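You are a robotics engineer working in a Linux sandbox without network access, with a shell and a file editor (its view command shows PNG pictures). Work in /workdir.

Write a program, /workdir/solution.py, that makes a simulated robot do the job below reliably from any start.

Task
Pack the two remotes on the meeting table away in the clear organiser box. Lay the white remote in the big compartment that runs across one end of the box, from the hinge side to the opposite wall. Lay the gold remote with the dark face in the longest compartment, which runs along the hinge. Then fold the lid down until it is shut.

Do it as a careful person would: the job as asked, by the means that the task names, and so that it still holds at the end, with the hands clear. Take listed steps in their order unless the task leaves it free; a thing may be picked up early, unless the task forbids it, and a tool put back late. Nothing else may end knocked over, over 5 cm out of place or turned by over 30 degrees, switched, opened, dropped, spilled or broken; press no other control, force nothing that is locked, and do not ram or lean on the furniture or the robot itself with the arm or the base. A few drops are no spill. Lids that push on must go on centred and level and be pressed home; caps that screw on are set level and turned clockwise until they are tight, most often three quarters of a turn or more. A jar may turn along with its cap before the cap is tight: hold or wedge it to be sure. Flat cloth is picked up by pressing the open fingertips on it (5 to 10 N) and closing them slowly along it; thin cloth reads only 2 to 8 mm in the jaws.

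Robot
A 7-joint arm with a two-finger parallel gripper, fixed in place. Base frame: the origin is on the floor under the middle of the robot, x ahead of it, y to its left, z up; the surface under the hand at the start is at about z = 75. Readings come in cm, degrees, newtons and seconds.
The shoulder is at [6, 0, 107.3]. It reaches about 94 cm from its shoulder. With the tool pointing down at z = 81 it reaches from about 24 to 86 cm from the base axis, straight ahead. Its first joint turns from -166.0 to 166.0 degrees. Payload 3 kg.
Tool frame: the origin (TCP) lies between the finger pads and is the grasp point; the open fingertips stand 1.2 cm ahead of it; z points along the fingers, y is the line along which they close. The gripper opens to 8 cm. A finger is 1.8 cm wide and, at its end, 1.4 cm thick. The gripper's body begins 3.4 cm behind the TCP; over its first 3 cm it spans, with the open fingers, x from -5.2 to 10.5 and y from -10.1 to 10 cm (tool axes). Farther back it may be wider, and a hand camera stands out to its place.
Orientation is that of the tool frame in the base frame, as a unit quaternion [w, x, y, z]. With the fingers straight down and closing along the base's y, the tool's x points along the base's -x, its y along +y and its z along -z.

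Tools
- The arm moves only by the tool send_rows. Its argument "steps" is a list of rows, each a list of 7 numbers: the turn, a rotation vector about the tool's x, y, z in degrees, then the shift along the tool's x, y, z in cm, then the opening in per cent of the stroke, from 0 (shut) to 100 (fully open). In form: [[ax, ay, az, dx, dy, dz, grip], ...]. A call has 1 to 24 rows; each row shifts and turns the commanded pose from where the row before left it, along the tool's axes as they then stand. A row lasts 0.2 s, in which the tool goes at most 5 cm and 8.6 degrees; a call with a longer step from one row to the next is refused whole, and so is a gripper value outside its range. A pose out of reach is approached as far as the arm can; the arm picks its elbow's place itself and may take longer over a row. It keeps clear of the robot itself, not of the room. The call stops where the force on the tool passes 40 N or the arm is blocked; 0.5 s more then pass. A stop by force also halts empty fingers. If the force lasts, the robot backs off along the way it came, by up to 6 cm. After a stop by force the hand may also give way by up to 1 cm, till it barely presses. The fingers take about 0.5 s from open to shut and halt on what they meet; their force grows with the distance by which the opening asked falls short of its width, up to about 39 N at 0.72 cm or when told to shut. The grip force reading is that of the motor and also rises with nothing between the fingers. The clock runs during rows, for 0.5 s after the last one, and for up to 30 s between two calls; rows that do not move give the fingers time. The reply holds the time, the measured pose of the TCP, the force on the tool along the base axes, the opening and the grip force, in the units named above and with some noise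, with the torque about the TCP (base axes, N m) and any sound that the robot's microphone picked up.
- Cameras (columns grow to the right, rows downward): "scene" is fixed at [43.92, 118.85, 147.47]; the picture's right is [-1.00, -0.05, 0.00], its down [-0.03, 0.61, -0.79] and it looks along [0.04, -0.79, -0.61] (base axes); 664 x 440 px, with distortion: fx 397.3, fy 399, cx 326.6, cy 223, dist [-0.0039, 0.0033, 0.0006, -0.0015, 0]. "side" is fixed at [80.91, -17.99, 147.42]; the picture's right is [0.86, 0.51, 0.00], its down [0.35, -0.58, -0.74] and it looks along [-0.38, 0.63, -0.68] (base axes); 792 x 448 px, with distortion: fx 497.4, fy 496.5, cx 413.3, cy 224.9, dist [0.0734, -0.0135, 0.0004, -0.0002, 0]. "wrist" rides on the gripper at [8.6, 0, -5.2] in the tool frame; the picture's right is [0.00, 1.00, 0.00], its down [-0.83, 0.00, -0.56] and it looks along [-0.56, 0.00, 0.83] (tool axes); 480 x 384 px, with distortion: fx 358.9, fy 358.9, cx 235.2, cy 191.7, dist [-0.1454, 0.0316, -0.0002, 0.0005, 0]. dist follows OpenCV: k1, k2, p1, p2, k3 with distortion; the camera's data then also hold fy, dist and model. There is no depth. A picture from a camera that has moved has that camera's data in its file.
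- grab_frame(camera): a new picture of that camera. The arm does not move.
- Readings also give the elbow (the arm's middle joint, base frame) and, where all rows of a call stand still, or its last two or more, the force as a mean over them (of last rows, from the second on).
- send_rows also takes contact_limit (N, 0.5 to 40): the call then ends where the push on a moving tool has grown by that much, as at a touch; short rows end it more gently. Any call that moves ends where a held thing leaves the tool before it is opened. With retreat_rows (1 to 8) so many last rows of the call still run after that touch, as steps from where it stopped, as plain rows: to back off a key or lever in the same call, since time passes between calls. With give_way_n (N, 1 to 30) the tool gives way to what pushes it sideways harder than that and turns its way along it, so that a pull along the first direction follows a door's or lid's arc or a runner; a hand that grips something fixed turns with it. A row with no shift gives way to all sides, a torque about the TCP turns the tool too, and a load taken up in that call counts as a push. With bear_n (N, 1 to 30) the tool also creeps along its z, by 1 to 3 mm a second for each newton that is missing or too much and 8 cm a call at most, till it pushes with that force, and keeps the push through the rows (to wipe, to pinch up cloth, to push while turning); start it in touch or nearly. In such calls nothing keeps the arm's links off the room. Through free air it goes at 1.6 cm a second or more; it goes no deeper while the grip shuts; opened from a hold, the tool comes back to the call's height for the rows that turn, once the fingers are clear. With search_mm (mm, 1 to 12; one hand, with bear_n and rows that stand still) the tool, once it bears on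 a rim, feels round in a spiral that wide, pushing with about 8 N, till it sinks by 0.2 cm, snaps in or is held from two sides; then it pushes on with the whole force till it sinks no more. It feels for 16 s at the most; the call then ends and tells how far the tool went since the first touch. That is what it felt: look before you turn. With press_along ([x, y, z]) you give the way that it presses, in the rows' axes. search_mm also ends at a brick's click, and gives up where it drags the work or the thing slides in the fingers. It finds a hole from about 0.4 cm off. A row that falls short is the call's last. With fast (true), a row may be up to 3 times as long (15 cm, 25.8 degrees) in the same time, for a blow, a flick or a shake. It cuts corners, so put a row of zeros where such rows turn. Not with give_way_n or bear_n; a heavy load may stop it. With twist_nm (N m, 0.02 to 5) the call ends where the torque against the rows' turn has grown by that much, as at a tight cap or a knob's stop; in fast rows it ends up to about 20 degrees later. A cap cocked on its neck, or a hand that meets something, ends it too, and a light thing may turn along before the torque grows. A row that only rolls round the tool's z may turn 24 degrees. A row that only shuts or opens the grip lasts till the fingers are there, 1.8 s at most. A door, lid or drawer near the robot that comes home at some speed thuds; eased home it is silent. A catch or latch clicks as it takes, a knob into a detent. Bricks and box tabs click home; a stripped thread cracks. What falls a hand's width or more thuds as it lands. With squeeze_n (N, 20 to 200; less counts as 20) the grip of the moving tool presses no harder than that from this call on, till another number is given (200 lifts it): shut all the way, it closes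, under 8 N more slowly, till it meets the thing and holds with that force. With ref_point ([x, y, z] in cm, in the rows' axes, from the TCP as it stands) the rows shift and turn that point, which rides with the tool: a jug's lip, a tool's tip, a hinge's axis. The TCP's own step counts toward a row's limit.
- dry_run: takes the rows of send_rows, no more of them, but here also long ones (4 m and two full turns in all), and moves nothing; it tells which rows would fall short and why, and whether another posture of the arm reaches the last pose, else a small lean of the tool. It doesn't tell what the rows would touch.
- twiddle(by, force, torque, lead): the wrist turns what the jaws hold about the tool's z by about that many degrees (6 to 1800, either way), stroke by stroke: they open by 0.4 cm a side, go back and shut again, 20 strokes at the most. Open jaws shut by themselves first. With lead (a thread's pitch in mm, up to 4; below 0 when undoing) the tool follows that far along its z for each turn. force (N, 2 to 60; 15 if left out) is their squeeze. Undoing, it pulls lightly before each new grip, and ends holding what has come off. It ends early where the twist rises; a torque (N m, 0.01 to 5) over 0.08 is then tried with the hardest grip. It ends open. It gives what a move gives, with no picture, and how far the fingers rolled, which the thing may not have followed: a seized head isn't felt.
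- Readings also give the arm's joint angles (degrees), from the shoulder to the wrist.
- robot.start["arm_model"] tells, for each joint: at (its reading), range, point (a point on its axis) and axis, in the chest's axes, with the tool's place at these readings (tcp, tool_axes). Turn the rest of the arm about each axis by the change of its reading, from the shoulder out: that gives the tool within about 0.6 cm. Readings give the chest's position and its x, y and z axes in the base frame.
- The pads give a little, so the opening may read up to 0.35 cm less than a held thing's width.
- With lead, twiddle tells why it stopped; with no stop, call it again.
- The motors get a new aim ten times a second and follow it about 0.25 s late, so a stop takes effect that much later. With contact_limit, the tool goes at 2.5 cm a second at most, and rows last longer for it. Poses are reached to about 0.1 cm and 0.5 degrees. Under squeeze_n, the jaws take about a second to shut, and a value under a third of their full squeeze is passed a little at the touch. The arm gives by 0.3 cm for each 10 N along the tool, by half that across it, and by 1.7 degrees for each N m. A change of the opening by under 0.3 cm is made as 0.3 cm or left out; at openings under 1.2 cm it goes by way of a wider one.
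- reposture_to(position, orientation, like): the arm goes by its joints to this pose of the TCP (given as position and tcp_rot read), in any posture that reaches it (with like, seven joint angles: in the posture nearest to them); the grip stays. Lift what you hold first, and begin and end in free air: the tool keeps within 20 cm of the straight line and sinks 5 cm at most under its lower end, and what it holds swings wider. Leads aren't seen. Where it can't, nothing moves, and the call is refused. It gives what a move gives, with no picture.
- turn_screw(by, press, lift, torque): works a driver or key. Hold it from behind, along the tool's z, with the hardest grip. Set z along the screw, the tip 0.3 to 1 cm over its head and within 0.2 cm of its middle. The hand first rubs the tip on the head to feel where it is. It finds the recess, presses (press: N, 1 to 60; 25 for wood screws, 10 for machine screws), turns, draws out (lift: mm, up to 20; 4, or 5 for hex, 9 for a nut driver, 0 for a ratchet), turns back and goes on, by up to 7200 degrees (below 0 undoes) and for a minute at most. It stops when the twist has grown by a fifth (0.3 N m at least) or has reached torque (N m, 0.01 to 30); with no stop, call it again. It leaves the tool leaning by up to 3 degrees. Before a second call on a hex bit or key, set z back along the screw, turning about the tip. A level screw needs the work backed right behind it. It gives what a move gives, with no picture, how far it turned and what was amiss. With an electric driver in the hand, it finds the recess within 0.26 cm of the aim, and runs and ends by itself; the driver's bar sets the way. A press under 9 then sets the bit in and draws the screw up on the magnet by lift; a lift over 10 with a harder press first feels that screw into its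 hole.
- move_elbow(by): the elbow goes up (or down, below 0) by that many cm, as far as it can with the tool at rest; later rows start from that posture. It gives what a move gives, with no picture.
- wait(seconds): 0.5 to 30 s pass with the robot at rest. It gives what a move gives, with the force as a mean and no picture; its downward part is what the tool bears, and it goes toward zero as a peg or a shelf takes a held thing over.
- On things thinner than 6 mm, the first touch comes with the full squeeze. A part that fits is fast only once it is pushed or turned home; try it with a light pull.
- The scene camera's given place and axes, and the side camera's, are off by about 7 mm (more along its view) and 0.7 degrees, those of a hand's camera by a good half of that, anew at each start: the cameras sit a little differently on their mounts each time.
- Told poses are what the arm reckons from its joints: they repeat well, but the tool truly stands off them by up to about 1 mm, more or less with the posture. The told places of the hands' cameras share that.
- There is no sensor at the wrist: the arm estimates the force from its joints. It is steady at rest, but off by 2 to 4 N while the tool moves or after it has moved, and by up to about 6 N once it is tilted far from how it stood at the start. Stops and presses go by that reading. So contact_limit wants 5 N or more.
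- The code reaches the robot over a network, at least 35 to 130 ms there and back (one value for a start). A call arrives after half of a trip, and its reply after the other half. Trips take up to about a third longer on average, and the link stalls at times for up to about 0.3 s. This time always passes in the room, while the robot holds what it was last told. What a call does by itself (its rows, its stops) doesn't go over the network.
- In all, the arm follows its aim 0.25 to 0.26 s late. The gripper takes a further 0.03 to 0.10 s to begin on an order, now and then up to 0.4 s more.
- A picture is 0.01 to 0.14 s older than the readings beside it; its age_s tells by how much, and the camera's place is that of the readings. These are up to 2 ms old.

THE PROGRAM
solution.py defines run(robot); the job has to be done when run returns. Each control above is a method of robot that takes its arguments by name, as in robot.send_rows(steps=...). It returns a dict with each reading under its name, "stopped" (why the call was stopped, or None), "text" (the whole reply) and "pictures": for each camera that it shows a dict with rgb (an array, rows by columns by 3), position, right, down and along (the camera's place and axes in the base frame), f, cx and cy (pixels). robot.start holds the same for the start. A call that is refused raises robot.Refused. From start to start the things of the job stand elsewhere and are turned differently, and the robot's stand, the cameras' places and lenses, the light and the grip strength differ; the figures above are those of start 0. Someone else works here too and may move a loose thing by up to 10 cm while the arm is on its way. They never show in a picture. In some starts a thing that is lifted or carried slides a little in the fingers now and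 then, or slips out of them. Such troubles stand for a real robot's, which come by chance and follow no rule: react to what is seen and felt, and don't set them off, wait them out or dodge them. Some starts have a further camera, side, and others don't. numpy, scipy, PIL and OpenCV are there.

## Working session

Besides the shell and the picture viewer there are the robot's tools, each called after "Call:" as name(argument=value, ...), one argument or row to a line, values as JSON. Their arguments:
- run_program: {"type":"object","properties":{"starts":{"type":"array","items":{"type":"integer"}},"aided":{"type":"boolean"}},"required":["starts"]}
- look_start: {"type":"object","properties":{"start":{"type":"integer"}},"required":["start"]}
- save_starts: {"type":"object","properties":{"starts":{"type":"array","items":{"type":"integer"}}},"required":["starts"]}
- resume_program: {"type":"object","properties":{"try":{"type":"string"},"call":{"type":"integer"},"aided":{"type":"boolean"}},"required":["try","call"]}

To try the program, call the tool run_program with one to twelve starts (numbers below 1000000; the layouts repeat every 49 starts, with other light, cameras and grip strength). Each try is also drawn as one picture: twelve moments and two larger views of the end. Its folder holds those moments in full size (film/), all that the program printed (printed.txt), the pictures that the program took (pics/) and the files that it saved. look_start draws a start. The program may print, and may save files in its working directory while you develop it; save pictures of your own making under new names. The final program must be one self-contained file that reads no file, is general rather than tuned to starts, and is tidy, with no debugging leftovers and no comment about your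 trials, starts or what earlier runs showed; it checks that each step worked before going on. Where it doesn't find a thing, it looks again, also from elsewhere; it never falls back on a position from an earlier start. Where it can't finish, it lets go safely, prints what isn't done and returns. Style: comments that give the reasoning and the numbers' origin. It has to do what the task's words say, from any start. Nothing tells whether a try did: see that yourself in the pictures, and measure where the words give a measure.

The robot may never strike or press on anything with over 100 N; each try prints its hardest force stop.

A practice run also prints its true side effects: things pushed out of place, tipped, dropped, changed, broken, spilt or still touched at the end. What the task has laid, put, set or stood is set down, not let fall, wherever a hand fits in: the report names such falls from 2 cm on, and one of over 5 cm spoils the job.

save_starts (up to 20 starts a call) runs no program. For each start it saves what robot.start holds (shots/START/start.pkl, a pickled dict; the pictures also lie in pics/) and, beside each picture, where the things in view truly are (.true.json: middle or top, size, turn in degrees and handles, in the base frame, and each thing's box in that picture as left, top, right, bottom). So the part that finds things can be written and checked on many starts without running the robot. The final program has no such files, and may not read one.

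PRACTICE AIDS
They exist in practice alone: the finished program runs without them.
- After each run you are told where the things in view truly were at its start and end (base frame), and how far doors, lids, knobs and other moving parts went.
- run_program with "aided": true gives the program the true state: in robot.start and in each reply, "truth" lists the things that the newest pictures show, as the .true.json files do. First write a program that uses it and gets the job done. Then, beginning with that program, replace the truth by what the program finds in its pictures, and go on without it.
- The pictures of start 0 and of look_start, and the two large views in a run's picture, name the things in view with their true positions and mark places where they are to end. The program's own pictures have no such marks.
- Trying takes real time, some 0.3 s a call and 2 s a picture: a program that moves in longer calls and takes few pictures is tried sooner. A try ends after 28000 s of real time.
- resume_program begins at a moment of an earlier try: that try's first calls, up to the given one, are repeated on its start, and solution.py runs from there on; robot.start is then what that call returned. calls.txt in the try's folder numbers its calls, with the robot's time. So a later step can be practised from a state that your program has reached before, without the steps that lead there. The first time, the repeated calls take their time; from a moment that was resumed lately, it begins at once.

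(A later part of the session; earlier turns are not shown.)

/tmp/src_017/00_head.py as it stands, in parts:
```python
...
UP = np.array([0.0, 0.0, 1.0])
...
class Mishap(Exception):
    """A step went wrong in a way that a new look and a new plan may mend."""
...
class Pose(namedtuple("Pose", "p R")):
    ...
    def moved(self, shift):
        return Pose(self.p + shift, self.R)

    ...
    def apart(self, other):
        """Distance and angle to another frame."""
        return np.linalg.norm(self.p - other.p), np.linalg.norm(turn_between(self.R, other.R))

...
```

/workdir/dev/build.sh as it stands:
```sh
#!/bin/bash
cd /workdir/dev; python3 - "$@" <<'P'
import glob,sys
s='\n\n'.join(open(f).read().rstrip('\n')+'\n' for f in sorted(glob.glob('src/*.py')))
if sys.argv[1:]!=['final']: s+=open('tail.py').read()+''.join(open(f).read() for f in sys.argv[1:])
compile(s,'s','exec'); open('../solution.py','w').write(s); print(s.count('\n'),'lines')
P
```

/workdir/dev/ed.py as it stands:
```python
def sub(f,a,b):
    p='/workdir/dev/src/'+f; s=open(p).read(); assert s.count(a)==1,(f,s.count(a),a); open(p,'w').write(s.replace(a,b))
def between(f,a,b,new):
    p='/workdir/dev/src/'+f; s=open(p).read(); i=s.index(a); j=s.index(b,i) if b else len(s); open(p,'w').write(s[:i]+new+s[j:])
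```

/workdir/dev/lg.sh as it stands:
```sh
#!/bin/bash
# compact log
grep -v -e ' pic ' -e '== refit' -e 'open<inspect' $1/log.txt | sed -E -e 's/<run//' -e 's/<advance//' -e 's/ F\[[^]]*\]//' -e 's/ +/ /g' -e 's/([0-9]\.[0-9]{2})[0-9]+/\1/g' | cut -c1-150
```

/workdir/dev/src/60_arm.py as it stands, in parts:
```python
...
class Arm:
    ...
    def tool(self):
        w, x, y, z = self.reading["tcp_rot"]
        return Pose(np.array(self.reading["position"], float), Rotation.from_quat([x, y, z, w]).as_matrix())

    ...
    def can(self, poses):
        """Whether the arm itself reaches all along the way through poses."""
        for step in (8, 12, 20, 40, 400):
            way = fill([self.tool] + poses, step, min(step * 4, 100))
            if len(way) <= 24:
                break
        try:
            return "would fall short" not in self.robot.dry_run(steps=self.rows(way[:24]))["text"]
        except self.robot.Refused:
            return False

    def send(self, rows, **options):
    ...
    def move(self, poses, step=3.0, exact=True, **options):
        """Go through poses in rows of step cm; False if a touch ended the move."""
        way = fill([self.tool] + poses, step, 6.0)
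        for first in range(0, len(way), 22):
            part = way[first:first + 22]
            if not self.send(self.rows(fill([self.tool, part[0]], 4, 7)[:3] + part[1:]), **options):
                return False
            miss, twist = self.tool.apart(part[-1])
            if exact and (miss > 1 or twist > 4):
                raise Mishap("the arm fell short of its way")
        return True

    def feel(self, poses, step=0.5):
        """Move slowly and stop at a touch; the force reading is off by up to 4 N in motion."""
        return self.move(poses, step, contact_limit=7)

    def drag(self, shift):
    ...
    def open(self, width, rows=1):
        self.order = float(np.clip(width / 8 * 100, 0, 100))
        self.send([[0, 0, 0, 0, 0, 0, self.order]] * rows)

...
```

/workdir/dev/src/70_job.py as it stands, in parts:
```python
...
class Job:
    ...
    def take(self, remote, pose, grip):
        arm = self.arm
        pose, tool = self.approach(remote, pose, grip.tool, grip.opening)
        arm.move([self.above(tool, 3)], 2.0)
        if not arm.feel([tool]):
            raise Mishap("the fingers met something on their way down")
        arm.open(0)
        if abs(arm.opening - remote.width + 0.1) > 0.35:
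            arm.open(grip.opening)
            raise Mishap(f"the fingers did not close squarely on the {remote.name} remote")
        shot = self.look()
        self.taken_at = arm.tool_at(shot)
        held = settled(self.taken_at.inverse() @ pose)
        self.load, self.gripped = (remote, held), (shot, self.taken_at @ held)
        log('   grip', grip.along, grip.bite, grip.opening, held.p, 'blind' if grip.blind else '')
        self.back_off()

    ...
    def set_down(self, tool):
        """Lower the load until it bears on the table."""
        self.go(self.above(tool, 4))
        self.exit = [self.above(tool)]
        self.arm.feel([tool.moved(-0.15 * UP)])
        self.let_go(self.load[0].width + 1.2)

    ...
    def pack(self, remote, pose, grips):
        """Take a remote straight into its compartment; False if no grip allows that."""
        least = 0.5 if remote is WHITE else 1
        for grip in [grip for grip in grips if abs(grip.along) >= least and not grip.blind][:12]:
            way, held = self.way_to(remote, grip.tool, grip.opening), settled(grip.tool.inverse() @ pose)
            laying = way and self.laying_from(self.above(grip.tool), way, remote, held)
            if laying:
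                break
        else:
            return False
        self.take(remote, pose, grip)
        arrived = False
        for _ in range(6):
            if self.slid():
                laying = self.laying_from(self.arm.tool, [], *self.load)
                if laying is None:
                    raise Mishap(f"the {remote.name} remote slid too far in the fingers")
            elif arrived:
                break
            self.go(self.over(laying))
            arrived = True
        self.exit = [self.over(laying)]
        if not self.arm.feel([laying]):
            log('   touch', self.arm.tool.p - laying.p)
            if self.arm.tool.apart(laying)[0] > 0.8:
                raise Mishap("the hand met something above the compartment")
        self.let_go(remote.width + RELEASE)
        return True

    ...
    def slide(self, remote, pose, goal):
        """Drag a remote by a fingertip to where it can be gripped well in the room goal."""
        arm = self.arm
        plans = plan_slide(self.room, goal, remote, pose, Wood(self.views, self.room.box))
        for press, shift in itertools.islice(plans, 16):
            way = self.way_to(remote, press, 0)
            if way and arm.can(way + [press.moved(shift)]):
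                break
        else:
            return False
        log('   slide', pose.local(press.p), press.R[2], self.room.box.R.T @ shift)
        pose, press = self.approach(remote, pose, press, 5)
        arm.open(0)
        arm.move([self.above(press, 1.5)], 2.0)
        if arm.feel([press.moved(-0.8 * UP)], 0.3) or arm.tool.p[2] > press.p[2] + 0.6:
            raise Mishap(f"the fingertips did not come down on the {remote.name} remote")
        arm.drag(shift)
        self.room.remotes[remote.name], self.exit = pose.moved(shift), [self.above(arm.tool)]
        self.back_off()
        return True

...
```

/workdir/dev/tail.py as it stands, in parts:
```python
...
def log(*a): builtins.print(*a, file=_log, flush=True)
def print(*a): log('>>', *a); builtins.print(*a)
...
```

```bash
cd /workdir/runs; ../dev/lg.sh 019_start20 | grep -v -e 'met 0' -e ' label' -e 'in place' | sed -E 's/ q\[[^]]*\]//; s/box \[[^]]*\] -?[0-9]+//' | sed -n '12,135p' | cut -c1-125
```

```text
#22 t45.9 open<approach<slide n1 p[62.03, 52.48, 106.99] w5.0 
#24 t51.2 go<approach<slide n22 p[57.56, 61.24, 93.2] w5.0 
#25 t53.4 go<approach<slide n8 p[65.84, 64.68, 88.18] w5.0 
 close look 0.94 0.16 0.15
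#27 t54.8 open<slide n1 p[65.83, 64.72, 88.13] w0.0 
#28 t56.3 slide n4 p[65.74, 64.72, 80.62] w0.0 
#29 t58.5 feel<slide n8 p[65.72, 64.72, 78.77] w0.0 
 lid 86.0  | [12.5 29.6 75.9] 62 0 | [-18.6 20.6 75.9] 14 0
>> Mishap: the fingertips did not come down on the white remote
#30 t60.1 back_off<recover n5 p[65.62, 64.67, 85.21] w0.0 
#32 t65.4 go<inspect n22 p[49.14, 45.81, 100.15] w0.0 
#33 t68.4 go<inspect n12 p[47.19, 24.95, 106.97] w0.0 
#39 t87.0 go<examine<find n8 p[61.92, 52.58, 107.17] w8.0 
 examine white 0.93 [12.57 29.66 76.8 ]
 slide [-0.73 8.01 2.33] [ 0.5 -0.43 -0.75] [-14.01 -1.95 0. ]
#43 t90.3 open<approach<slide n1 p[61.96, 52.54, 107.1] w5.0 
#45 t95.5 go<approach<slide n22 p[55.23, 60.15, 94.08] w5.0 
#46 t98.1 go<approach<slide n10 p[63.59, 63.78, 88.1] w5.0 
 close look 0.93 0.16 0.20
#48 t99.3 open<slide n1 p[63.54, 63.8, 88.08] w0.0 
#49 t100.8 slide n4 p[63.29, 63.78, 80.68] w0.0 
#50 t103.1 feel<slide n8 p[63.3, 63.77, 78.87] w0.0 stopped in row 8: the force on the tool changed by as much as was
 lid 86.0  | [12.6 29.6 75.9] 62 0 | [-18.6 20.6 75.9] 14 0
#51 t108.5 drag<slide n24 p[51.86, 62.08, 78.72] w0.0 
 lid 86.0  | [ 1.3 28. 75.9] 62 0 | [-18.6 20.6 75.9] 14 0
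#52 t109.9 drag<slide n4 p[49.47, 61.77, 78.72] w0.0 
 lid 86.0  | [-1.1 27.6 75.9] 62 0 | [-18.6 20.6 75.9] 14 0
#53 t111.5 back_off<slide n5 p[49.39, 61.7, 84.79] w0.0 
#55 t116.6 go<inspect n22 p[47.85, 35.56, 100.54] w0.0 
#56 t119.0 go<inspect n9 p[47.12, 24.82, 107.02] w0.0 
#62 t136.3 go<examine<find n7 p[52.07, 52.51, 107.07] w8.0 
 examine white 0.90 [-0.98 27.7 76.8 ]
 laying height 1.76
#66 t140.0 open<approach<take<pack n1 p[51.96, 52.43, 106.92] w6.91 
#68 t142.3 go<approach<take<pack n7 p[60.2, 64.13, 85.98] w6.91 
 close look 0.66 0.16 0.42
#70 t143.8 take<pack n4 p[60.22, 64.24, 79.98] w6.91 
#71 t146.1 feel<take<pack n7 p[60.12, 64.25, 76.97] w6.91 stopped in row 7: the force on the tool changed by as much as
>> Mishap: the fingers met something on their way down
#72 t147.7 back_off<recover n5 p[60.23, 64.15, 83.36] w6.91 
#74 t150.9 go<inspect n12 p[47.15, 24.9, 106.87] w6.91 
#80 t167.6 go<examine<find n7 p[51.86, 52.5, 106.98] w8.0 
 examine white 0.90 [-1.03 27.68 76.8 ]
 laying height 1.76
#84 t171.5 open<approach<take<pack n1 p[51.81, 52.45, 106.95] w6.91 
#86 t173.7 go<approach<take<pack n7 p[59.99, 63.98, 85.92] w6.91 
 close look 0.69 0.15 0.33
#88 t175.5 take<pack n4 p[60.24, 64.17, 79.84] w6.91 
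#89 t177.3 feel<take<pack n6 p[60.27, 64.12, 76.99] w6.91 
#90 t178.8 open<take<pack n1 p[60.22, 64.14, 77.01] w4.89 
 grip 1.0 1.39 6.9 [ 5.4 0. -2.63] 
#92 t180.6 back_off<take<pack n5 p[60.21, 64.06, 83.31] w0.0 stopped in row 5: the held thing left the tool; the command
 lid 86.0  | [-0.8 27.9 75.9] 60 0 | [-18.6 20.6 75.9] 14 0
>> Mishap: stopped in row 5: the held thing left the tool; the commanded pose is now the measured one
#93 t181.4 open<recover n1 p[60.19, 64.07, 83.28] w0.0 
#95 t184.9 go<inspect n13 p[47.19, 24.79, 106.94] w0.0 
#101 t202.1 go<examine<find n8 p[52.26, 52.73, 107.04] w8.0 
 examine white 0.90 [-0.65 28.01 76.8 ]
 laying height 1.76
#105 t206.4 open<approach<take<pack n1 p[52.24, 52.78, 106.98] w6.91 
#107 t208.7 go<approach<take<pack n7 p[60.47, 64.18, 85.78] w6.91 
 close look 0.69 0.13 0.59
#109 t210.1 take<pack n3 p[60.79, 64.36, 79.94] w6.91 
#110 t212.1 feel<take<pack n7 p[60.7, 64.42, 76.97] w6.91 
#111 t213.6 open<take<pack n1 p[60.71, 64.4, 77.01] w4.91 
 lid 86.0  | [-0.9 27.9 75.9] 60 0 | [-18.6 20.6 75.9] 14 0
 grip 1.0 1.39 6.9 [ 5.42 -0. -2.65] 
#113 t215.3 back_off<take<pack n5 p[60.72, 64.28, 83.24] w4.91 
 lid 86.0  | [-0.8 27.7 82.1] 61 0 | [-18.6 20.6 75.9] 14 0
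 in hand 0.99 [-0. -0. 0.] [ 0. -0.01 -0. ]
#116 t218.8 go<pack n13 p[63.94, 42.76, 86.65] w4.91 
 lid 86.0  | [-0.4 11.6 84.2] 1 13 | [-18.6 20.6 75.9] 14 0
 in hand 0.92 [ 0.01 -0. -0. ] [-0. -0.06 -0. ]
#118 t222.4 feel<pack n14 p[64.43, 42.54, 80.2] w4.91 
 lid 86.0  | [ 0.1 11.4 77.7] 1 13 | [-18.6 20.6 75.9] 14 0
#119 t223.8 open<let_go<pack n3 p[64.44, 42.54, 80.19] w5.42 
 lid 86.0  | [ 0.2 11.4 76.1] 1 0 | [-18.6 20.6 75.9] 14 0
#120 t225.4 back_off<let_go<pack n5 p[63.86, 42.59, 86.57] w5.42 
#122 t228.2 go<inspect n10 p[47.16, 24.99, 107.15] w5.42 
#128 t239.6 go<examine<find n6 p[35.19, 44.66, 106.96] w8.0 
 examine gold 0.62 [-18.46 20.86 76.8 ]
#131 t244.4 go<examine<find n14 p[44.97, 45.29, 106.9] w8.0 
 examine free gold 0.77 [-18.56 20.79 76.89] [-0.11 -0.06 0.99]
 laying height 3.97
#135 t259.5 open<approach<take<pack n1 p[44.96, 45.29, 106.9] w6.7 
#137 t262.2 go<approach<take<pack n9 p[34.31, 50.36, 85.55] w6.7 
 close look 0.89 0.24 0.08
#139 t263.6 take<pack n3 p[34.29, 50.25, 79.63] w6.7 
#140 t265.6 feel<take<pack n7 p[34.21, 50.23, 76.63] w6.7 
#141 t267.1 open<take<pack n1 p[34.22, 50.28, 76.67] w4.64 
 lid 86.0  | [ 0.2 11.4 76.1] 1 0 | [-18.6 20.6 76. ] 14 0
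 grip -1.0 1.4 6.7 [ 5.62 0. -0.15] 
#143 t268.5 back_off<take<pack n5 p[34.22, 50.18, 81.59] w0.0 stopped in row 4: the held thing left the tool; the co
 lid 86.0  | [ 0.2 11.4 76.1] 1 0 | [-18.7 20.6 75.9] 15 0
>> Mishap: stopped in row 4: the held thing left the tool; the commanded pose is now the measured one
#144 t269.3 open<recover n1 p[34.21, 50.18, 81.59] w0.0 
#146 t274.5 go<inspect n22 p[43.29, 28.41, 99.63] w0.0 
#147 t276.5 go<inspect n7 p[47.12, 24.82, 106.95] w0.0 
#153 t288.9 go<examine<find n6 p[35.22, 44.99, 106.89] w8.0 
 examine gold 0.63 [-18.52 20.91 76.8 ]
#156 t293.7 go<examine<find n14 p[45.04, 45.64, 107.01] w8.0 
 examine free gold 0.78 [-18.62 20.84 76.9 ] [-0.11 -0.06 0.99]
 laying height 3.97
#160 t308.8 open<approach<take<pack n1 p[45.05, 45.63, 107.03] w6.7 
#162 t311.3 go<approach<take<pack n9 p[34.32, 50.53, 85.58] w6.7 
 close look 0.89 0.21 0.11
#164 t312.8 take<pack n3 p[34.11, 50.25, 79.7] w6.7 
#165 t314.8 feel<take<pack n7 p[34.33, 50.22, 76.59] w6.7 
#166 t316.3 open<take<pack n1 p[34.29, 50.26, 76.58] w4.64 
 lid 86.0  | [ 0.2 11.4 76.1] 1 0 | [-18.7 20.6 75.9] 14 0
 grip -1.0 1.4 6.7 [ 5.54 -0. -0.24] 
#168 t318.1 back_off<take<pack n5 p[34.13, 50.27, 83.06] w4.64 
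 lid 86.0  | [ 0.2 11.4 76.1] 1 0 | [-18.9 20.7 82.4] 15 0
 in hand 0.99 [0.01 0. 0.01] [-0. -0.08 0. ]
#171 t323.4 go<pack n21 p[61.32, 33.67, 89.37] w4.64 
 lid 86.0  | [ 0.2 11.4 76.1] 1 0 | [ 3.6 -1.8 85.9] -105 44
 in hand 0.92 [ 0.05 -0. -0.69] [0. 6.59 0. ]
 laying height 3.84
#175 t329.2 go<pack n14 p[61.71, 32.99, 89.4] w4.64 
 lid 86.0  | [ 0.2 11.4 76.1] 1 0 | [ 3.2 -2.9 86.5] -109 38
 in hand 0.97 [0.02 0. 0.04] [-0. -0.27 0. ]
#177 t332.8 feel<pack n14 p[61.99, 33.03, 82.85] w4.64 
 lid 86.0  | [ 0.2 11.4 76.1] 1 0 | [ 3.5 -2.9 80. ] -109 39
#178 t334.0 open<let_go<pack n3 p[61.98, 33.04, 82.86] w5.25 
```

```bash
cd /workdir/dev; python3 - <<'P'
from ed import *
J='70_job.py'
sub('60_arm.py','''    def feel(self, poses, step=0.5):
        """Move slowly and stop at a touch; the force reading is off by up to 4 N in motion."""
        return self.move(poses, step, contact_limit=7)
''','''    def feel(self, pose, step=0.5):
        """Go slowly to a pose but stop at a touch; the distance left.

        The limit lies above the 4 N by which the force reading is off in motion.
        """
        self.move([pose], step, exact=False, contact_limit=7)
        return self.tool.apart(pose)[0]
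''')
sub('60_arm.py','''        """Go through poses in rows of step cm; False if a touch ended the move."""''','''        """Go through poses in rows of step cm."""''')
sub('60_arm.py','''                return False
            miss, twist''','''                return
            miss, twist''')
sub('60_arm.py','''its way")
        return True
''','''its way")
''')
sub(J,'if not arm.feel([tool]):','if arm.feel(tool) > 0.35:')
sub(J,'self.arm.feel([tool.moved(-0.15 * UP)])','self.arm.feel(tool.moved(-0.15 * UP))')
sub(J,'''        if not self.arm.feel([laying]):
            log('   touch', self.arm.tool.p - laying.p)
            if self.arm.tool.apart(laying)[0] > 0.8:
                raise Mishap("the hand met something above the compartment")
''','''        if self.arm.feel(laying) > 0.8:
            raise Mishap("the hand met something above the compartment")
''')
sub(J,'''        if arm.feel([press.moved(-0.8 * UP)], 0.3) or arm.tool.p[2] > press.p[2] + 0.6:
''','''        if not 0.45 < arm.feel(press.moved(-1.3 * UP), 0.3) < 1.9:
''')
P
./build.sh; cat > sm.py <<'P'
import sys,re,glob
for d in sorted(glob.glob('/workdir/runs/'+sys.argv[1]+'_start*')):
    L=open(d+'/log.txt').read().split('\n'); T=[l for l in L if l.startswith('     lid')]
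    ev=[]; last=''
    for l in L:
        m=re.match(r'#(\d+) t([\d.]+) (.*)',l)
        if m:
            last=m.group(1)
            if 'thud' in l: ev.append(f'thud@{last}:'+m.group(3).split()[0][:14])
            if 'as much as' in l: ev.append(f'touch@{last}:'+m.group(3).split()[0][5:14])
            if 'reposture' in l: ev.append('rep')
        elif l.startswith('>>'): ev.append(f'[{last}:{l[3:75]}]')
        elif l.startswith('REFUSED'): ev.append(l[:90])
        elif l.startswith('   grip'): ev.append('grip')
        elif l.startswith('   slide'): ev.append('slide')
        elif l.startswith('   hold'): ev.append('hold'+','.join(re.findall(r'=([-\d.]+)',l)))
        elif l.startswith('   laying'): ev.append('h%.1f'%float(l.split()[-1]))
        elif l.startswith('   examine free'): ev.append('free')
    sq=lambda s:re.sub(' +',' ',s)
    print(d.split('/')[-1], ' '.join(ev))
    if T: print('   ', sq(T[0].split('|')[0]), '->', sq(T[-1]))
P
```

```text
1434 lines
```

Call:
run_program(
  starts=[46,16,24,36,0,3,9,12],
  aided=true,
)

```text
start 46: the program ran to its end; ended at 348 s after 183 calls; force stops 0; side effects: gold remote was let fall 4 cm into its place; picture: runs/026_start46/film.png
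truly, at the start (base frame, cm): white office remote middle [74.8, 41.5, 75.9], turned 169.0 degrees; organiser's left compartment top [58.7, 42.7, 75.2], turned -90.0 degrees; gold remote middle [35.7, 13.1, 75.9], turned 35.0 degrees; organiser's long back compartment top [63.2, 25.8, 75.2], turned -90.0 degrees; organiser lid middle [69.1, 31.0, 90.4], turned to 86.0 degrees (shut 0.0, open 191.0)
truly, at the end (base frame, cm): white office remote middle [59.2, 42.6, 76.1], turned -87.0 degrees; organiser's left compartment top [59.1, 42.7, 75.2], turned -90.0 degrees; gold remote middle [63.2, 29.4, 76.1], turned -4.0 degrees; organiser's long back compartment top [63.4, 25.8, 75.2], turned -90.0 degrees; organiser lid middle [59.0, 31.0, 81.3], turned to -0.0 degrees (shut 0.0, open 191.0); organiser latch middle [48.3, 31.1, 80.0], turned to 25.9 degrees (shut 0.0, open 80.0); organiser box middle [58.7, 31.0, 77.7], turned -90.0 degrees; minus key middle [62.0, 26.2, 77.1], slid to -0.0 (shut 0.0, open 0.1); mode key middle [62.1, 30.4, 77.1], slid to -0.0 (shut 0.0, open 0.1); clean key middle [63.0, 27.2, 77.1], slid to -0.0 (shut 0.0, open 0.1); plus key middle [63.8, 26.1, 77.1], slid to -0.0 (shut 0.0, open 0.1); fan key middle [63.2, 30.3, 77.1], slid to -0.0 (shut 0.0, open 0.1); power key middle [64.4, 30.2, 77.1], slid to -0.0 (shut 0.0, open 0.1); lock key middle [55.3, 41.2, 77.1], slid to -0.0 (shut 0.0, open 0.1); light key middle [56.4, 41.2, 77.1], slid to -0.0 (shut 0.0, open 0.1); turbo key middle [57.5, 41.3, 77.1], slid to -0.0 (shut 0.0, open 0.1)
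truly, parts that move: organiser lid turns from 0 (shut) to 191 (open) degrees: 86 at the start, -0 to 86.4 on the way, -0 at the end; organiser latch turns from 0 (shut) to 80 (open) degrees: 26 at the start, 25.9 to 26 on the way, 25.9 at the end; power key slides from 0 (shut) to 1 (open) mm: -0 at the start, -0 to -0 on the way, -0 at the end; fan key slides from 0 (shut) to 1 (open) mm: -0 at the start, -0 to -0 on the way, -0 at the end; plus key slides from 0 (shut) to 1 (open) mm: -0 at the start, -0 to -0 on the way, -0 at the end; minus key slides from 0 (shut) to 1 (open) mm: -0 at the start, -0 to -0 on the way, -0 at the end; mode key slides from 0 (shut) to 1 (open) mm: -0 at the start, -0 to -0 on the way, -0 at the end; lock key slides from 0 (shut) to 1 (open) mm: -0 at the start, -0 to -0 on the way, -0 at the end

start 16: the program ran to its end; ended at 368 s after 188 calls; force stops 0; side effects: gold remote was let fall 4 cm into its place; picture: runs/026_start16/film.png
truly, at the start (base frame, cm): white office remote middle [77.8, 48.0, 75.9], turned -34.0 degrees; organiser's left compartment top [58.7, 47.7, 75.2], turned -90.0 degrees; gold remote middle [41.0, 40.2, 75.9], turned -161.0 degrees; organiser's long back compartment top [63.2, 30.8, 75.2], turned -90.0 degrees; organiser lid middle [69.1, 36.0, 90.4], turned to 86.0 degrees (shut 0.0, open 191.0); organiser latch middle [67.0, 36.0, 101.0], turned to 26.0 degrees (shut 0.0, open 80.0)
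truly, at the end (base frame, cm): white office remote middle [59.3, 47.5, 76.1], turned 89.0 degrees; organiser's left compartment top [59.1, 47.7, 75.2], turned -91.0 degrees; gold remote middle [63.1, 31.7, 76.1], turned 175.0 degrees; organiser's long back compartment top [63.4, 30.8, 75.2], turned -91.0 degrees; organiser lid middle [59.0, 36.0, 81.3], turned to -0.0 degrees (shut 0.0, open 191.0); organiser latch middle [48.3, 36.1, 80.0], turned to 25.9 degrees (shut 0.0, open 80.0); organiser box middle [58.7, 36.0, 77.7], turned -91.0 degrees; power key middle [61.8, 31.0, 77.1], slid to -0.0 (shut 0.0, open 0.1); turbo key middle [61.9, 32.1, 77.1], slid to -0.0 (shut 0.0, open 0.1); light key middle [62.0, 33.1, 77.1], slid to -0.0 (shut 0.0, open 0.1); lock key middle [62.1, 34.0, 77.1], slid to -0.0 (shut 0.0, open 0.1); fan key middle [63.0, 30.9, 77.1], slid to -0.0 (shut 0.0, open 0.1); quiet key middle [63.2, 33.0, 77.1], slid to -0.0 (shut 0.0, open 0.1); plus key middle [62.5, 35.1, 77.1], slid to -0.0 (shut 0.0, open 0.1); clean key middle [63.3, 33.9, 77.1], slid to -0.0 (shut 0.0, open 0.1); mode key middle [64.1, 30.8, 77.1], slid to -0.0 (shut 0.0, open 0.1)
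truly, parts that move: organiser lid turns from 0 (shut) to 191 (open) degrees: 86 at the start, -0 to 86.3 on the way, -0 at the end; organiser latch turns from 0 (shut) to 80 (open) degrees: 26 at the start, 25.9 to 26 on the way, 25.9 at the end; mode key slides from 0 (shut) to 1 (open) mm: -0 at the start, -0 to -0 on the way, -0 at the end; fan key slides from 0 (shut) to 1 (open) mm: -0 at the start, -0 to -0 on the way, -0 at the end; power key slides from 0 (shut) to 1 (open) mm: -0 at the start, -0 to -0 on the way, -0 at the end; minus key slides from 0 (shut) to 1 (open) mm: -0 at the start, -0 to -0 on the way, -0 at the end; plus key slides from 0 (shut) to 1 (open) mm: -0 at the start, -0 to -0 on the way, -0 at the end; swing key slides from 0 (shut) to 1 (open) mm: -0 at the start, -0 to -0 on the way, -0 at the end

start 24: the program ran to its end; ended at 470 s after 250 calls; force stops 0; side effects: gold remote was let fall 4 cm into its place; picture: runs/026_start24/film.png
truly, at the start (base frame, cm): white office remote middle [76.2, 46.8, 75.9], turned -17.0 degrees; organiser's left compartment top [58.7, 42.7, 75.2], turned -90.0 degrees; gold remote middle [37.3, 45.0, 75.9], turned -89.0 degrees; organiser's long back compartment top [63.2, 25.8, 75.2], turned -90.0 degrees; organiser lid middle [69.1, 31.0, 90.4], turned to 86.0 degrees (shut 0.0, open 191.0); organiser latch middle [67.0, 31.0, 101.0], turned to 26.0 degrees (shut 0.0, open 80.0); organiser box middle [58.5, 31.0, 77.7], turned -90.0 degrees; power key middle [38.1, 43.9, 76.9], slid to -0.0 (shut 0.0, open 0.1); fan key middle [38.1, 45.0, 76.9], slid to -0.0 (shut 0.0, open 0.1); mode key middle [38.1, 46.2, 76.9], slid to -0.0 (shut 0.0, open 0.1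); plus key middle [34.0, 44.0, 76.9], slid to -0.0 (shut 0.0, open 0.1); minus key middle [33.9, 45.8, 76.9], slid to -0.0 (shut 0.0, open 0.1)
truly, at the end (base frame, cm): white office remote middle [59.5, 42.6, 76.1], turned -91.0 degrees; organiser's left compartment top [59.3, 42.7, 75.2], turned -91.0 degrees; gold remote middle [63.2, 27.1, 76.1], turned 173.0 degrees; organiser's long back compartment top [63.5, 25.8, 75.2], turned -91.0 degrees; organiser lid middle [59.1, 31.0, 81.3], turned to -0.0 degrees (shut 0.0, open 191.0); organiser latch middle [48.4, 31.1, 80.0], turned to 25.9 degrees (shut 0.0, open 80.0); organiser box middle [58.9, 31.0, 77.7], turned -91.0 degrees; power key middle [62.0, 26.4, 77.1], slid to -0.0 (shut 0.0, open 0.1); turbo key middle [62.1, 27.5, 77.1], slid to -0.0 (shut 0.0, open 0.1); fan key middle [63.1, 26.3, 77.1], slid to -0.0 (shut 0.0, open 0.1); sleep key middle [63.2, 27.4, 77.1], slid to -0.0 (shut 0.0, open 0.1); plus key middle [62.7, 30.5, 77.1], slid to -0.0 (shut 0.0, open 0.1); mode key middle [64.2, 26.1, 77.1], slid to -0.0 (shut 0.0, open 0.1); minus key middle [64.5, 30.3, 77.1], slid to -0.0 (shut 0.0, open 0.1); lock key middle [55.5, 41.4, 77.1], slid to -0.0 (shut 0.0, open 0.1); light key middle [56.6, 41.4, 77.1], slid to -0.0 (shut 0.0, open 0.1)
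truly, parts that move: organiser lid turns from 0 (shut) to 191 (open) degrees: 86 at the start, -0 to 86.8 on the way, -0 at the end; organiser latch turns from 0 (shut) to 80 (open) degrees: 26 at the start, 25.9 to 26 on the way, 25.9 at the end; power key slides from 0 (shut) to 1 (open) mm: -0 at the start, -0 to -0 on the way, -0 at the end; fan key slides from 0 (shut) to 1 (open) mm: -0 at the start, -0 to -0 on the way, -0 at the end; mode key slides from 0 (shut) to 1 (open) mm: -0 at the start, -0 to -0 on the way, -0 at the end; plus key slides from 0 (shut) to 1 (open) mm: -0 at the start, -0 to -0 on the way, -0 at the end; minus key slides from 0 (shut) to 1 (open) mm: -0 at the start, -0 to -0 on the way, -0 at the end; turbo key slides from 0 (shut) to 1 (open) mm: -0 at the start, -0 to -0 on the way, -0 at the end
Mishap: stopped in row 4: the held thing left the tool; the commanded pose is now the measured one
Mishap: stopped in row 5: the held thing left the tool; the commanded pose is now the measured one

start 36: the program ran to its end; ended at 377 s after 201 calls; force stops 0; side effects: none; picture: runs/026_start36/film.png
truly, at the start (base frame, cm): white office remote middle [81.8, 36.7, 75.9], turned -142.0 degrees; organiser's left compartment top [63.7, 37.7, 75.2], turned -90.0 degrees; gold remote middle [43.0, 16.0, 75.9], turned -21.0 degrees; organiser's long back compartment top [68.2, 20.8, 75.2], turned -90.0 degrees; organiser lid middle [74.1, 26.0, 90.4], turned to 86.0 degrees (shut 0.0, open 191.0); organiser latch middle [72.0, 26.0, 101.0], turned to 26.0 degrees (shut 0.0, open 80.0); minus key middle [41.0, 13.3, 76.9], slid to -0.0 (shut 0.0, open 0.1); plus key middle [42.7, 12.6, 76.9], slid to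 -0.0 (shut 0.0, open 0.1); clean key middle [42.2, 14.0, 76.9], slid to -0.0 (shut 0.0, open 0.1); timer key middle [41.1, 14.4, 76.9], slid to -0.0 (shut 0.0, open 0.1); lock key middle [43.3, 13.6, 76.9], slid to -0.0 (shut 0.0, open 0.1); quiet key middle [42.5, 14.9, 76.9], slid to -0.0 (shut 0.0, open 0.1); eco key middle [41.5, 15.3, 76.9], slid to -0.0 (shut 0.0, open 0.1); light key middle [43.6, 14.5, 76.9], slid to -0.0 (shut 0.0, open 0.1); sleep key middle [42.9, 15.8, 76.9], slid to -0.0 (shut 0.0, open 0.1); swing key middle [41.8, 16.2, 76.9], slid to -0.0 (shut 0.0, open 0.1)
truly, at the end (base frame, cm): white office remote middle [81.8, 16.7, 75.9], turned -142.0 degrees; organiser's left compartment top [63.7, 37.6, 75.2], turned -90.0 degrees; gold remote middle [43.0, 16.0, 75.9], turned -21.0 degrees; organiser's long back compartment top [68.2, 20.7, 75.2], turned -90.0 degrees; organiser lid middle [63.7, 25.9, 81.3], turned to -0.0 degrees (shut 0.0, open 191.0); power key middle [82.5, 15.7, 76.9], slid to -0.0 (shut 0.0, open 0.1); minus key middle [83.7, 16.7, 76.9], slid to -0.0 (shut 0.0, open 0.1); plus key middle [81.3, 14.8, 76.9], slid to -0.0 (shut 0.0, open 0.1); mode key middle [82.2, 17.6, 76.9], slid to -0.0 (shut 0.0, open 0.1); fan key middle [80.8, 16.5, 76.9], slid to -0.0 (shut 0.0, open 0.1); sleep key middle [80.7, 18.1, 76.9], slid to -0.0 (shut 0.0, open 0.1); swing key middle [81.7, 18.9, 76.9], slid to -0.0 (shut 0.0, open 0.1); turbo key middle [79.7, 17.3, 76.9], slid to -0.0 (shut 0.0, open 0.1); quiet key middle [80.0, 19.0, 76.9], slid to -0.0 (shut 0.0, open 0.1); eco key middle [81.0, 19.7, 76.9], slid to -0.0 (shut 0.0, open 0.1); light key middle [79.0, 18.2, 76.9], slid to -0.0 (shut 0.0, open 0.1)
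truly, parts that move: organiser lid turns from 0 (shut) to 191 (open) degrees: 86 at the start, -0 to 86 on the way, -0 at the end; organiser latch turns from 0 (shut) to 80 (open) degrees: 26 at the start, 26 to 27.8 on the way, 27.8 at the end; minus key slides from 0 (shut) to 1 (open) mm: -0 at the start, -0 to -0 on the way, -0 at the end; plus key slides from 0 (shut) to 1 (open) mm: -0 at the start, -0 to -0 on the way, -0 at the end; clean key slides from 0 (shut) to 1 (open) mm: -0 at the start, -0 to -0 on the way, -0 at the end; timer key slides from 0 (shut) to 1 (open) mm: -0 at the start, -0 to -0 on the way, -0 at the end; lock key slides from 0 (shut) to 1 (open) mm: -0 at the start, -0 to -0 on the way, -0 at the end; quiet key slides from 0 (shut) to 1 (open) mm: -0 at the start, -0 to -0 on the way, -0 at the end
Mishap: the white remote is no longer where it was
Mishap: the white remote is no longer where it was
Mishap: the white remote is no longer where it was
Mishap: the white remote is no longer where it was
Mishap: the white remote is no longer where it was
Mishap: the white remote is no longer where it was
Mishap: the white remote is no longer where it was
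Mishap: the white remote is no longer where it was
Mishap: the white remote is no longer where it was
Giving up: too many steps went wrong
Not done: the white remote is not in its compartment; the gold remote is not in its compartment

start 0: the program ran to its end; ended at 203 s after 108 calls; force stops 0; side effects: gold remote was let fall 3 cm into its place; picture: runs/026_start0/film.png
truly, at the start (base frame, cm): white office remote middle [49.8, 73.1, 75.9], turned -2.0 degrees; organiser's left compartment top [58.7, 47.7, 75.2], turned -90.0 degrees; gold remote middle [37.9, 23.9, 75.9], turned -128.0 degrees; organiser's long back compartment top [63.2, 30.8, 75.2], turned -90.0 degrees; organiser lid middle [69.1, 36.0, 90.4], turned to 86.0 degrees (shut 0.0, open 191.0); organiser latch middle [67.0, 36.0, 101.0], turned to 26.0 degrees (shut 0.0, open 80.0); pen barrel middle [56.1, 10.9, 75.6], turned 176.0 degrees; pen barrel middle [58.7, 7.1, 75.6], turned 146.0 degrees; pen cap middle [61.1, 11.5, 75.8], turned 81.0 degrees; pen cap middle [63.1, 13.8, 75.8], turned -96.0 degrees; plus key middle [34.7, 25.3, 76.9], slid to -0.0 (shut 0.0, open 0.1)
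truly, at the end (base frame, cm): white office remote middle [59.1, 47.3, 76.1], turned -89.0 degrees; organiser's left compartment top [58.8, 47.6, 75.2], turned -90.0 degrees; gold remote middle [62.6, 33.9, 76.1], turned 176.0 degrees; organiser's long back compartment top [63.2, 30.7, 75.2], turned -90.0 degrees; organiser lid middle [58.7, 35.9, 81.3], turned to -0.0 degrees (shut 0.0, open 191.0); organiser latch middle [48.0, 35.9, 80.0], turned to 26.0 degrees (shut 0.0, open 80.0); organiser box middle [58.5, 35.9, 77.7], turned -90.0 degrees; power key middle [61.4, 33.1, 77.1], slid to -0.0 (shut 0.0, open 0.1); fan key middle [62.5, 33.0, 77.1], slid to -0.0 (shut 0.0, open 0.1); plus key middle [61.9, 37.2, 77.1], slid to -0.0 (shut 0.0, open 0.1); mode key middle [63.7, 33.0, 77.1], slid to -0.0 (shut 0.0, open 0.1); minus key middle [63.7, 37.1, 77.1], slid to -0.0 (shut 0.0, open 0.1); lock key middle [55.1, 46.0, 77.1], slid to -0.0 (shut 0.0, open 0.1); light key middle [56.2, 46.0, 77.1], slid to -0.0 (shut 0.0, open 0.1); turbo key middle [57.3, 46.0, 77.1], slid to -0.0 (shut 0.0, open 0.1); clean key middle [55.1, 47.3, 77.1], slid to -0.0 (shut 0.0, open 0.1)
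truly, parts that move: organiser lid turns from 0 (shut) to 191 (open) degrees: 86 at the start, -0 to 86.1 on the way, -0 at the end; organiser latch turns from 0 (shut) to 80 (open) degrees: 26 at the start, 26 to 26 on the way, 26 at the end; plus key slides from 0 (shut) to 1 (open) mm: -0 at the start, -0 to -0 on the way, -0 at the end; clean key slides from 0 (shut) to 1 (open) mm: -0 at the start, -0 to -0 on the way, -0 at the end; lock key slides from 0 (shut) to 1 (open) mm: -0 at the start, -0 to -0 on the way, -0 at the end; timer key slides from 0 (shut) to 1 (open) mm: -0 at the start, -0 to -0 on the way, -0 at the end; quiet key slides from 0 (shut) to 1 (open) mm: -0 at the start, -0 to -0 on the way, -0 at the end; light key slides from 0 (shut) to 1 (open) mm: -0 at the start, -0 to -0 on the way, -0 at the end

start 3: the program ran to its end; ended at 196 s after 112 calls; force stops 0; side effects: gold remote was let fall 4 cm into its place; picture: runs/026_start3/film.png
truly, at the start (base frame, cm): white office remote middle [62.6, 61.6, 75.9], turned 95.0 degrees; organiser's left compartment top [58.7, 47.7, 75.2], turned -90.0 degrees; gold remote middle [34.9, 55.9, 75.9], turned -25.0 degrees; organiser's long back compartment top [63.2, 30.8, 75.2], turned -90.0 degrees; organiser lid middle [69.1, 36.0, 90.4], turned to 86.0 degrees (shut 0.0, open 191.0); organiser latch middle [67.0, 36.0, 101.0], turned to 26.0 degrees (shut 0.0, open 80.0); organiser box middle [58.4, 36.0, 77.7], turned -90.0 degrees
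truly, at the end (base frame, cm): white office remote middle [58.8, 47.5, 76.1], turned 90.0 degrees; organiser's left compartment top [58.6, 47.7, 75.2], turned -90.0 degrees; gold remote middle [62.9, 34.2, 76.1], turned -8.0 degrees; organiser's long back compartment top [63.0, 30.8, 75.2], turned -90.0 degrees; organiser lid middle [58.6, 36.0, 81.3], turned to -0.0 degrees (shut 0.0, open 191.0); organiser latch middle [47.9, 36.0, 80.0], turned to 26.0 degrees (shut 0.0, open 80.0); organiser box middle [58.3, 36.0, 77.7], turned -90.0 degrees; minus key middle [61.5, 31.1, 77.1], slid to -0.0 (shut 0.0, open 0.1); eco key middle [61.6, 33.1, 77.1], slid to -0.0 (shut 0.0, open 0.1); swing key middle [61.7, 34.1, 77.1], slid to -0.0 (shut 0.0, open 0.1); clean key middle [62.6, 32.1, 77.1], slid to -0.0 (shut 0.0, open 0.1); mode key middle [61.8, 35.2, 77.1], slid to -0.0 (shut 0.0, open 0.1); plus key middle [63.3, 30.8, 77.1], slid to -0.0 (shut 0.0, open 0.1); fan key middle [63.0, 35.1, 77.1], slid to -0.0 (shut 0.0, open 0.1); power key middle [64.1, 34.9, 77.1], slid to -0.0 (shut 0.0, open 0.1); minus key middle [57.6, 46.0, 77.1], slid to -0.0 (shut 0.0, open 0.1)
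truly, parts that move: organiser lid turns from 0 (shut) to 191 (open) degrees: 86 at the start, -0 to 86.2 on the way, -0 at the end; organiser latch turns from 0 (shut) to 80 (open) degrees: 26 at the start, 26 to 26 on the way, 26 at the end; minus key slides from 0 (shut) to 1 (open) mm: -0 at the start, -0 to -0 on the way, -0 at the end; plus key slides from 0 (shut) to 1 (open) mm: -0 at the start, -0 to -0 on the way, -0 at the end; lock key slides from 0 (shut) to 1 (open) mm: -0 at the start, -0 to -0 on the way, -0 at the end; light key slides from 0 (shut) to 1 (open) mm: -0 at the start, -0 to -0 on the way, -0 at the end; turbo key slides from 0 (shut) to 1 (open) mm: -0 at the start, -0 to -0 on the way, -0 at the end; power key slides from 0 (shut) to 1 (open) mm: -0 at the start, -0 to -0 on the way, -0 at the end

start 9: the program ran to its end; ended at 311 s after 154 calls; force stops 0; side effects: none; picture: runs/026_start9/film.png
truly, at the start (base frame, cm): white office remote middle [42.8, 68.9, 75.9], turned -101.0 degrees; organiser's left compartment top [46.7, 43.5, 75.2], turned -45.0 degrees; gold remote middle [26.2, 37.1, 75.9], turned -81.0 degrees; organiser's long back compartment top [61.7, 34.7, 75.2], turned -45.0 degrees; organiser lid middle [62.3, 42.5, 90.4], turned to 86.0 degrees (shut 0.0, open 191.0); organiser latch middle [60.8, 41.0, 101.0], turned to 26.0 degrees (shut 0.0, open 80.0); power key middle [27.2, 36.1, 76.9], slid to -0.0 (shut 0.0, open 0.1); turbo key middle [26.1, 35.9, 76.9], slid to -0.0 (shut 0.0, open 0.1); light key middle [25.1, 35.8, 76.9], slid to -0.0 (shut 0.0, open 0.1); fan key middle [27.0, 37.3, 76.9], slid to -0.0 (shut 0.0, open 0.1); lock key middle [24.2, 35.6, 76.9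], slid to -0.0 (shut 0.0, open 0.1); sleep key middle [25.9, 37.1, 76.9], slid to -0.0 (shut 0.0, open 0.1); quiet key middle [24.9, 36.9, 76.9], slid to -0.0 (shut 0.0, open 0.1); mode key middle [26.8, 38.4, 76.9], slid to -0.0 (shut 0.0, open 0.1); clean key middle [24.0, 36.8, 76.9], slid to -0.0 (shut 0.0, open 0.1); swing key middle [25.7, 38.2, 76.9], slid to -0.0 (shut 0.0, open 0.1)
truly, at the end (base frame, cm): white office remote middle [42.8, 68.9, 75.9], turned -101.0 degrees; organiser's left compartment top [46.7, 43.5, 75.2], turned -45.0 degrees; gold remote middle [26.2, 37.1, 75.9], turned -81.0 degrees; organiser's long back compartment top [61.7, 34.7, 75.2], turned -45.0 degrees; organiser lid middle [62.3, 42.5, 90.4], turned to 86.0 degrees (shut 0.0, open 191.0); timer key middle [39.1, 70.9, 76.9], slid to -0.0 (shut 0.0, open 0.1); clean key middle [38.9, 69.6, 76.9], slid to -0.0 (shut 0.0, open 0.1); lock key middle [38.6, 68.4, 76.9], slid to -0.0 (shut 0.0, open 0.1); eco key middle [40.2, 70.7, 76.9], slid to -0.0 (shut 0.0, open 0.1); quiet key middle [39.9, 69.4, 76.9], slid to -0.0 (shut 0.0, open 0.1); light key middle [39.7, 68.2, 76.9], slid to -0.0 (shut 0.0, open 0.1); swing key middle [41.2, 70.5, 76.9], slid to -0.0 (shut 0.0, open 0.1); sleep key middle [41.0, 69.2, 76.9], slid to -0.0 (shut 0.0, open 0.1); turbo key middle [40.8, 68.0, 76.9], slid to -0.0 (shut 0.0, open 0.1); mode key middle [42.5, 69.9, 76.9], slid to -0.0 (shut 0.0, open 0.1); fan key middle [42.2, 68.1, 76.9], slid to -0.0 (shut 0.0, open 0.1)
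truly, parts that move: organiser lid turns from 0 (shut) to 191 (open) degrees: 86 at the start, 86 to 86 on the way, 86 at the end; organiser latch turns from 0 (shut) to 80 (open) degrees: 26 at the start, 26 to 26 on the way, 26 at the end; power key slides from 0 (shut) to 1 (open) mm: -0 at the start, -0 to -0 on the way, -0 at the end; turbo key slides from 0 (shut) to 1 (open) mm: -0 at the start, -0 to -0 on the way, -0 at the end; light key slides from 0 (shut) to 1 (open) mm: -0 at the start, -0 to -0 on the way, -0 at the end; fan key slides from 0 (shut) to 1 (open) mm: -0 at the start, -0 to -0 on the way, -0 at the end; lock key slides from 0 (shut) to 1 (open) mm: -0 at the start, -0 to -0 on the way, -0 at the end; sleep key slides from 0 (shut) to 1 (open) mm: -0 at the start, -0 to -0 on the way, -0 at the end
Mishap: the white remote is no longer where it was
Mishap: the white remote is no longer where it was
Mishap: the white remote is no longer where it was
Mishap: the white remote is no longer where it was
Mishap: the white remote is no longer where it was
Mishap: the white remote is no longer where it was
Mishap: the white remote is no longer where it was
Mishap: the white remote is no longer where it was
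Mishap: the white remote is no longer where it was
Giving up: too many steps went wrong
Not done: the white remote is not in its compartment; the gold remote is not in its compartment; the lid is not shut

start 12: the program ran to its end; ended at 184 s after 94 calls; force stops 0; side effects: gold remote was let fall 4 cm into its place; picture: runs/026_start12/film.png
truly, at the start (base frame, cm): white office remote middle [20.3, 81.0, 75.9], turned -43.0 degrees; organiser's left compartment top [39.6, 50.5, 75.2], turned -45.0 degrees; gold remote middle [22.8, 40.7, 75.9], turned -155.0 degrees; organiser's long back compartment top [54.7, 41.7, 75.2], turned -45.0 degrees; organiser lid middle [55.2, 49.6, 90.4], turned to 86.0 degrees (shut 0.0, open 191.0); organiser latch middle [53.7, 48.1, 101.0], turned to 26.0 degrees (shut 0.0, open 80.0); minus key middle [22.2, 44.1, 76.9], slid to -0.0 (shut 0.0, open 0.1); timer key middle [22.9, 43.2, 76.9], slid to -0.0 (shut 0.0, open 0.1); eco key middle [23.3, 42.3, 76.9], slid to -0.0 (shut 0.0, open 0.1); swing key middle [23.7, 41.5, 76.9], slid to -0.0 (shut 0.0, open 0.1); clean key middle [21.9, 42.7, 76.9], slid to -0.0 (shut 0.0, open 0.1); quiet key middle [22.3, 41.8, 76.9], slid to -0.0 (shut 0.0, open 0.1); mode key middle [24.2, 40.4, 76.9], slid to -0.0 (shut 0.0, open 0.1); sleep key middle [22.7, 41.0, 76.9], slid to -0.0 (shut 0.0, open 0.1); fan key middle [23.2, 39.9, 76.9], slid to -0.0 (shut 0.0, open 0.1); light key middle [21.2, 41.4, 76.9], slid to -0.0 (shut 0.0, open 0.1)
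truly, at the end (base frame, cm): white office remote middle [39.4, 50.1, 76.1], turned -46.0 degrees; organiser's left compartment top [39.6, 50.5, 75.2], turned -45.0 degrees; gold remote middle [53.2, 42.1, 76.1], turned 51.0 degrees; organiser's long back compartment top [54.7, 41.7, 75.2], turned -45.0 degrees; organiser lid middle [47.9, 42.2, 81.3], turned to -0.0 degrees (shut 0.0, open 191.0); organiser latch middle [40.3, 34.6, 80.0], turned to 26.0 degrees (shut 0.0, open 80.0); organiser box middle [47.7, 42.0, 77.7], turned -45.0 degrees; lock key middle [37.5, 46.4, 77.1], slid to -0.0 (shut 0.0, open 0.1); light key middle [38.3, 47.1, 77.1], slid to -0.0 (shut 0.0, open 0.1); clean key middle [36.6, 47.3, 77.1], slid to -0.0 (shut 0.0, open 0.1); turbo key middle [39.1, 47.9, 77.1], slid to -0.0 (shut 0.0, open 0.1); quiet key middle [37.4, 48.0, 77.1], slid to -0.0 (shut 0.0, open 0.1); timer key middle [35.7, 48.2, 77.1], slid to -0.0 (shut 0.0, open 0.1); mode key middle [51.8, 41.7, 77.1], slid to -0.0 (shut 0.0, open 0.1); sleep key middle [38.2, 48.8, 77.1], slid to -0.0 (shut 0.0, open 0.1); eco key middle [36.5, 48.9, 77.1], slid to -0.0 (shut 0.0, open 0.1)
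truly, parts that move: organiser lid turns from 0 (shut) to 191 (open) degrees: 86 at the start, -0 to 86 on the way, -0 at the end; organiser latch turns from 0 (shut) to 80 (open) degrees: 26 at the start, 26 to 26 on the way, 26 at the end; minus key slides from 0 (shut) to 1 (open) mm: -0 at the start, -0 to -0 on the way, -0 at the end; timer key slides from 0 (shut) to 1 (open) mm: -0 at the start, -0 to -0 on the way, -0 at the end; eco key slides from 0 (shut) to 1 (open) mm: -0 at the start, -0 to -0 on the way, -0 at the end; swing key slides from 0 (shut) to 1 (open) mm: -0 at the start, -0 to -0 on the way, -0 at the end; clean key slides from 0 (shut) to 1 (open) mm: -0 at the start, -0 to -0 on the way, -0 at the end; quiet key slides from 0 (shut) to 1 (open) mm: -0 at the start, -0 to -0 on the way, -0 at the end
```

```bash
cd /workdir/dev; python3 sm.py 026
```

```text
026_start0 slide touch@29:slide<adv h1.8 grip h4.0 grip hold54,3.6,-1 rep
     lid 86.0 box [58.4 36. ] 0  ->  lid -0.0 box [58.5 35.9] 0 | [ 0.6 11.4 76.1] 1 0 | [ 4.1 -2. 76.1] -94 0
026_start12 h1.4 grip free h3.9 grip touch@68:pack<adva rep hold54,3.6,-1 rep
     lid 86.0 box [47.7 42. ] 45  ->  lid -0.0 box [47.7 42. ] 45 | [-0.1 11.6 76.1] -1 0 | [ 4. -3.8 76.1] 96 0
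026_start16 free hold54,3.6,-1 rep slide touch@55:slide<adv grip touch@82:set_down< hold54,3.6,-1 h1.5 grip rep free h4.0 grip hold54,3.6,-1 rep
     lid 86.0 box [58.4 36. ] 0  ->  lid -0.0 box [58.7 36.1] -1 | [ 0.4 11.5 76.1] -180 0 | [ 4.5 -4.3 76.1] -94 0
026_start24 free hold54,3.6,-1 thud@33:swing_lid<adva rep slide touch@55:slide<adv grip hold54,3.6,-1 h1.6 grip [129:Mishap: stopped in row 4: the held thing left the tool; the commanded po] slide touch@148:slide<adv h1.6 grip [170:Mishap: stopped in row 5: the held thing left the tool; the commanded po] h1.6 grip free h4.0 grip hold54,3.6,-1 thud@243:swing_lid rep
     lid 86.0 box [58.4 31. ] 0  ->  lid -0.0 box [58.8 31.1] -1 | [ 0.5 11.6 76.1] 0 0 | [ 4.4 -3.9 76.1] -96 0
026_start3 slide touch@28:slide<adv h1.4 grip h1.4 h4.0 grip rep hold54,3.6,-1 thud@105:swing_lid rep
     lid 86.0 box [58.4 36. ] 0  ->  lid -0.0 box [58.3 36. ] 0 | [ 0.5 11.5 76.1] -180 0 | [ 4.6 -1.8 76.1] 82 0
026_start36 free hold54,3.6,-1 rep slide [54:Mishap: the white remote is no longer where it was] slide touch@75:slide<adv [93:Mishap: the white remote is no longer where it was] [108:Mishap: the white remote is no longer where it was] [123:Mishap: the white remote is no longer where it was] [138:Mishap: the white remote is no longer where it was] [153:Mishap: the white remote is no longer where it was] [168:Mishap: the white remote is no longer where it was] rep [185:Mishap: the white remote is no longer where it was] [200:Mishap: the white remote is no longer where it was] [200:Giving up: too many steps went wrong] [200:Not done: the white remote is not in its compartment; the gold remote is]
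     lid 86.0 box [63.4 26. ] 0  ->  lid -0.0 box [63.4 25.9] 0 | [18.4 -9.2 75.9] -52 0 | [-20.4 -9.9 75.9] 69 0
026_start46 hold54,3.6,-1 rep slide touch@52:slide<adv grip rep hold54,3.6,-1 h1.4 grip h4.0 grip hold54,3.6,-1 rep
     lid 86.0 box [58.4 31. ] 0  ->  lid -0.0 box [58.8 31. ] 0 | [ 0.5 11.6 76.1] 3 0 | [ 4.5 -1.6 76.1] 86 0
026_start9 h1.4 [24:Mishap: the white remote is no longer where it was] h1.4 [40:Mishap: the white remote is no longer where it was] h1.4 [56:Mishap: the white remote is no longer where it was] h1.4 [72:Mishap: the white remote is no longer where it was] h1.4 [88:Mishap: the white remote is no longer where it was] rep h1.4 [105:Mishap: the white remote is no longer where it was] h1.4 [121:Mishap: the white remote is no longer where it was] h1.4 [137:Mishap: the white remote is no longer where it was] h1.4 [153:Mishap: the white remote is no longer where it was] [153:Giving up: too many steps went wrong] [153:Not done: the white remote is not in its compartment; the gold remote is]
     lid 86.0 box [54.7 35. ] 45  ->  lid 86.0 box [54.7 35. ] 45 | [15.5 32.4 75.9] -56 0 | [-18.7 21.7 75.9] -36 0
```

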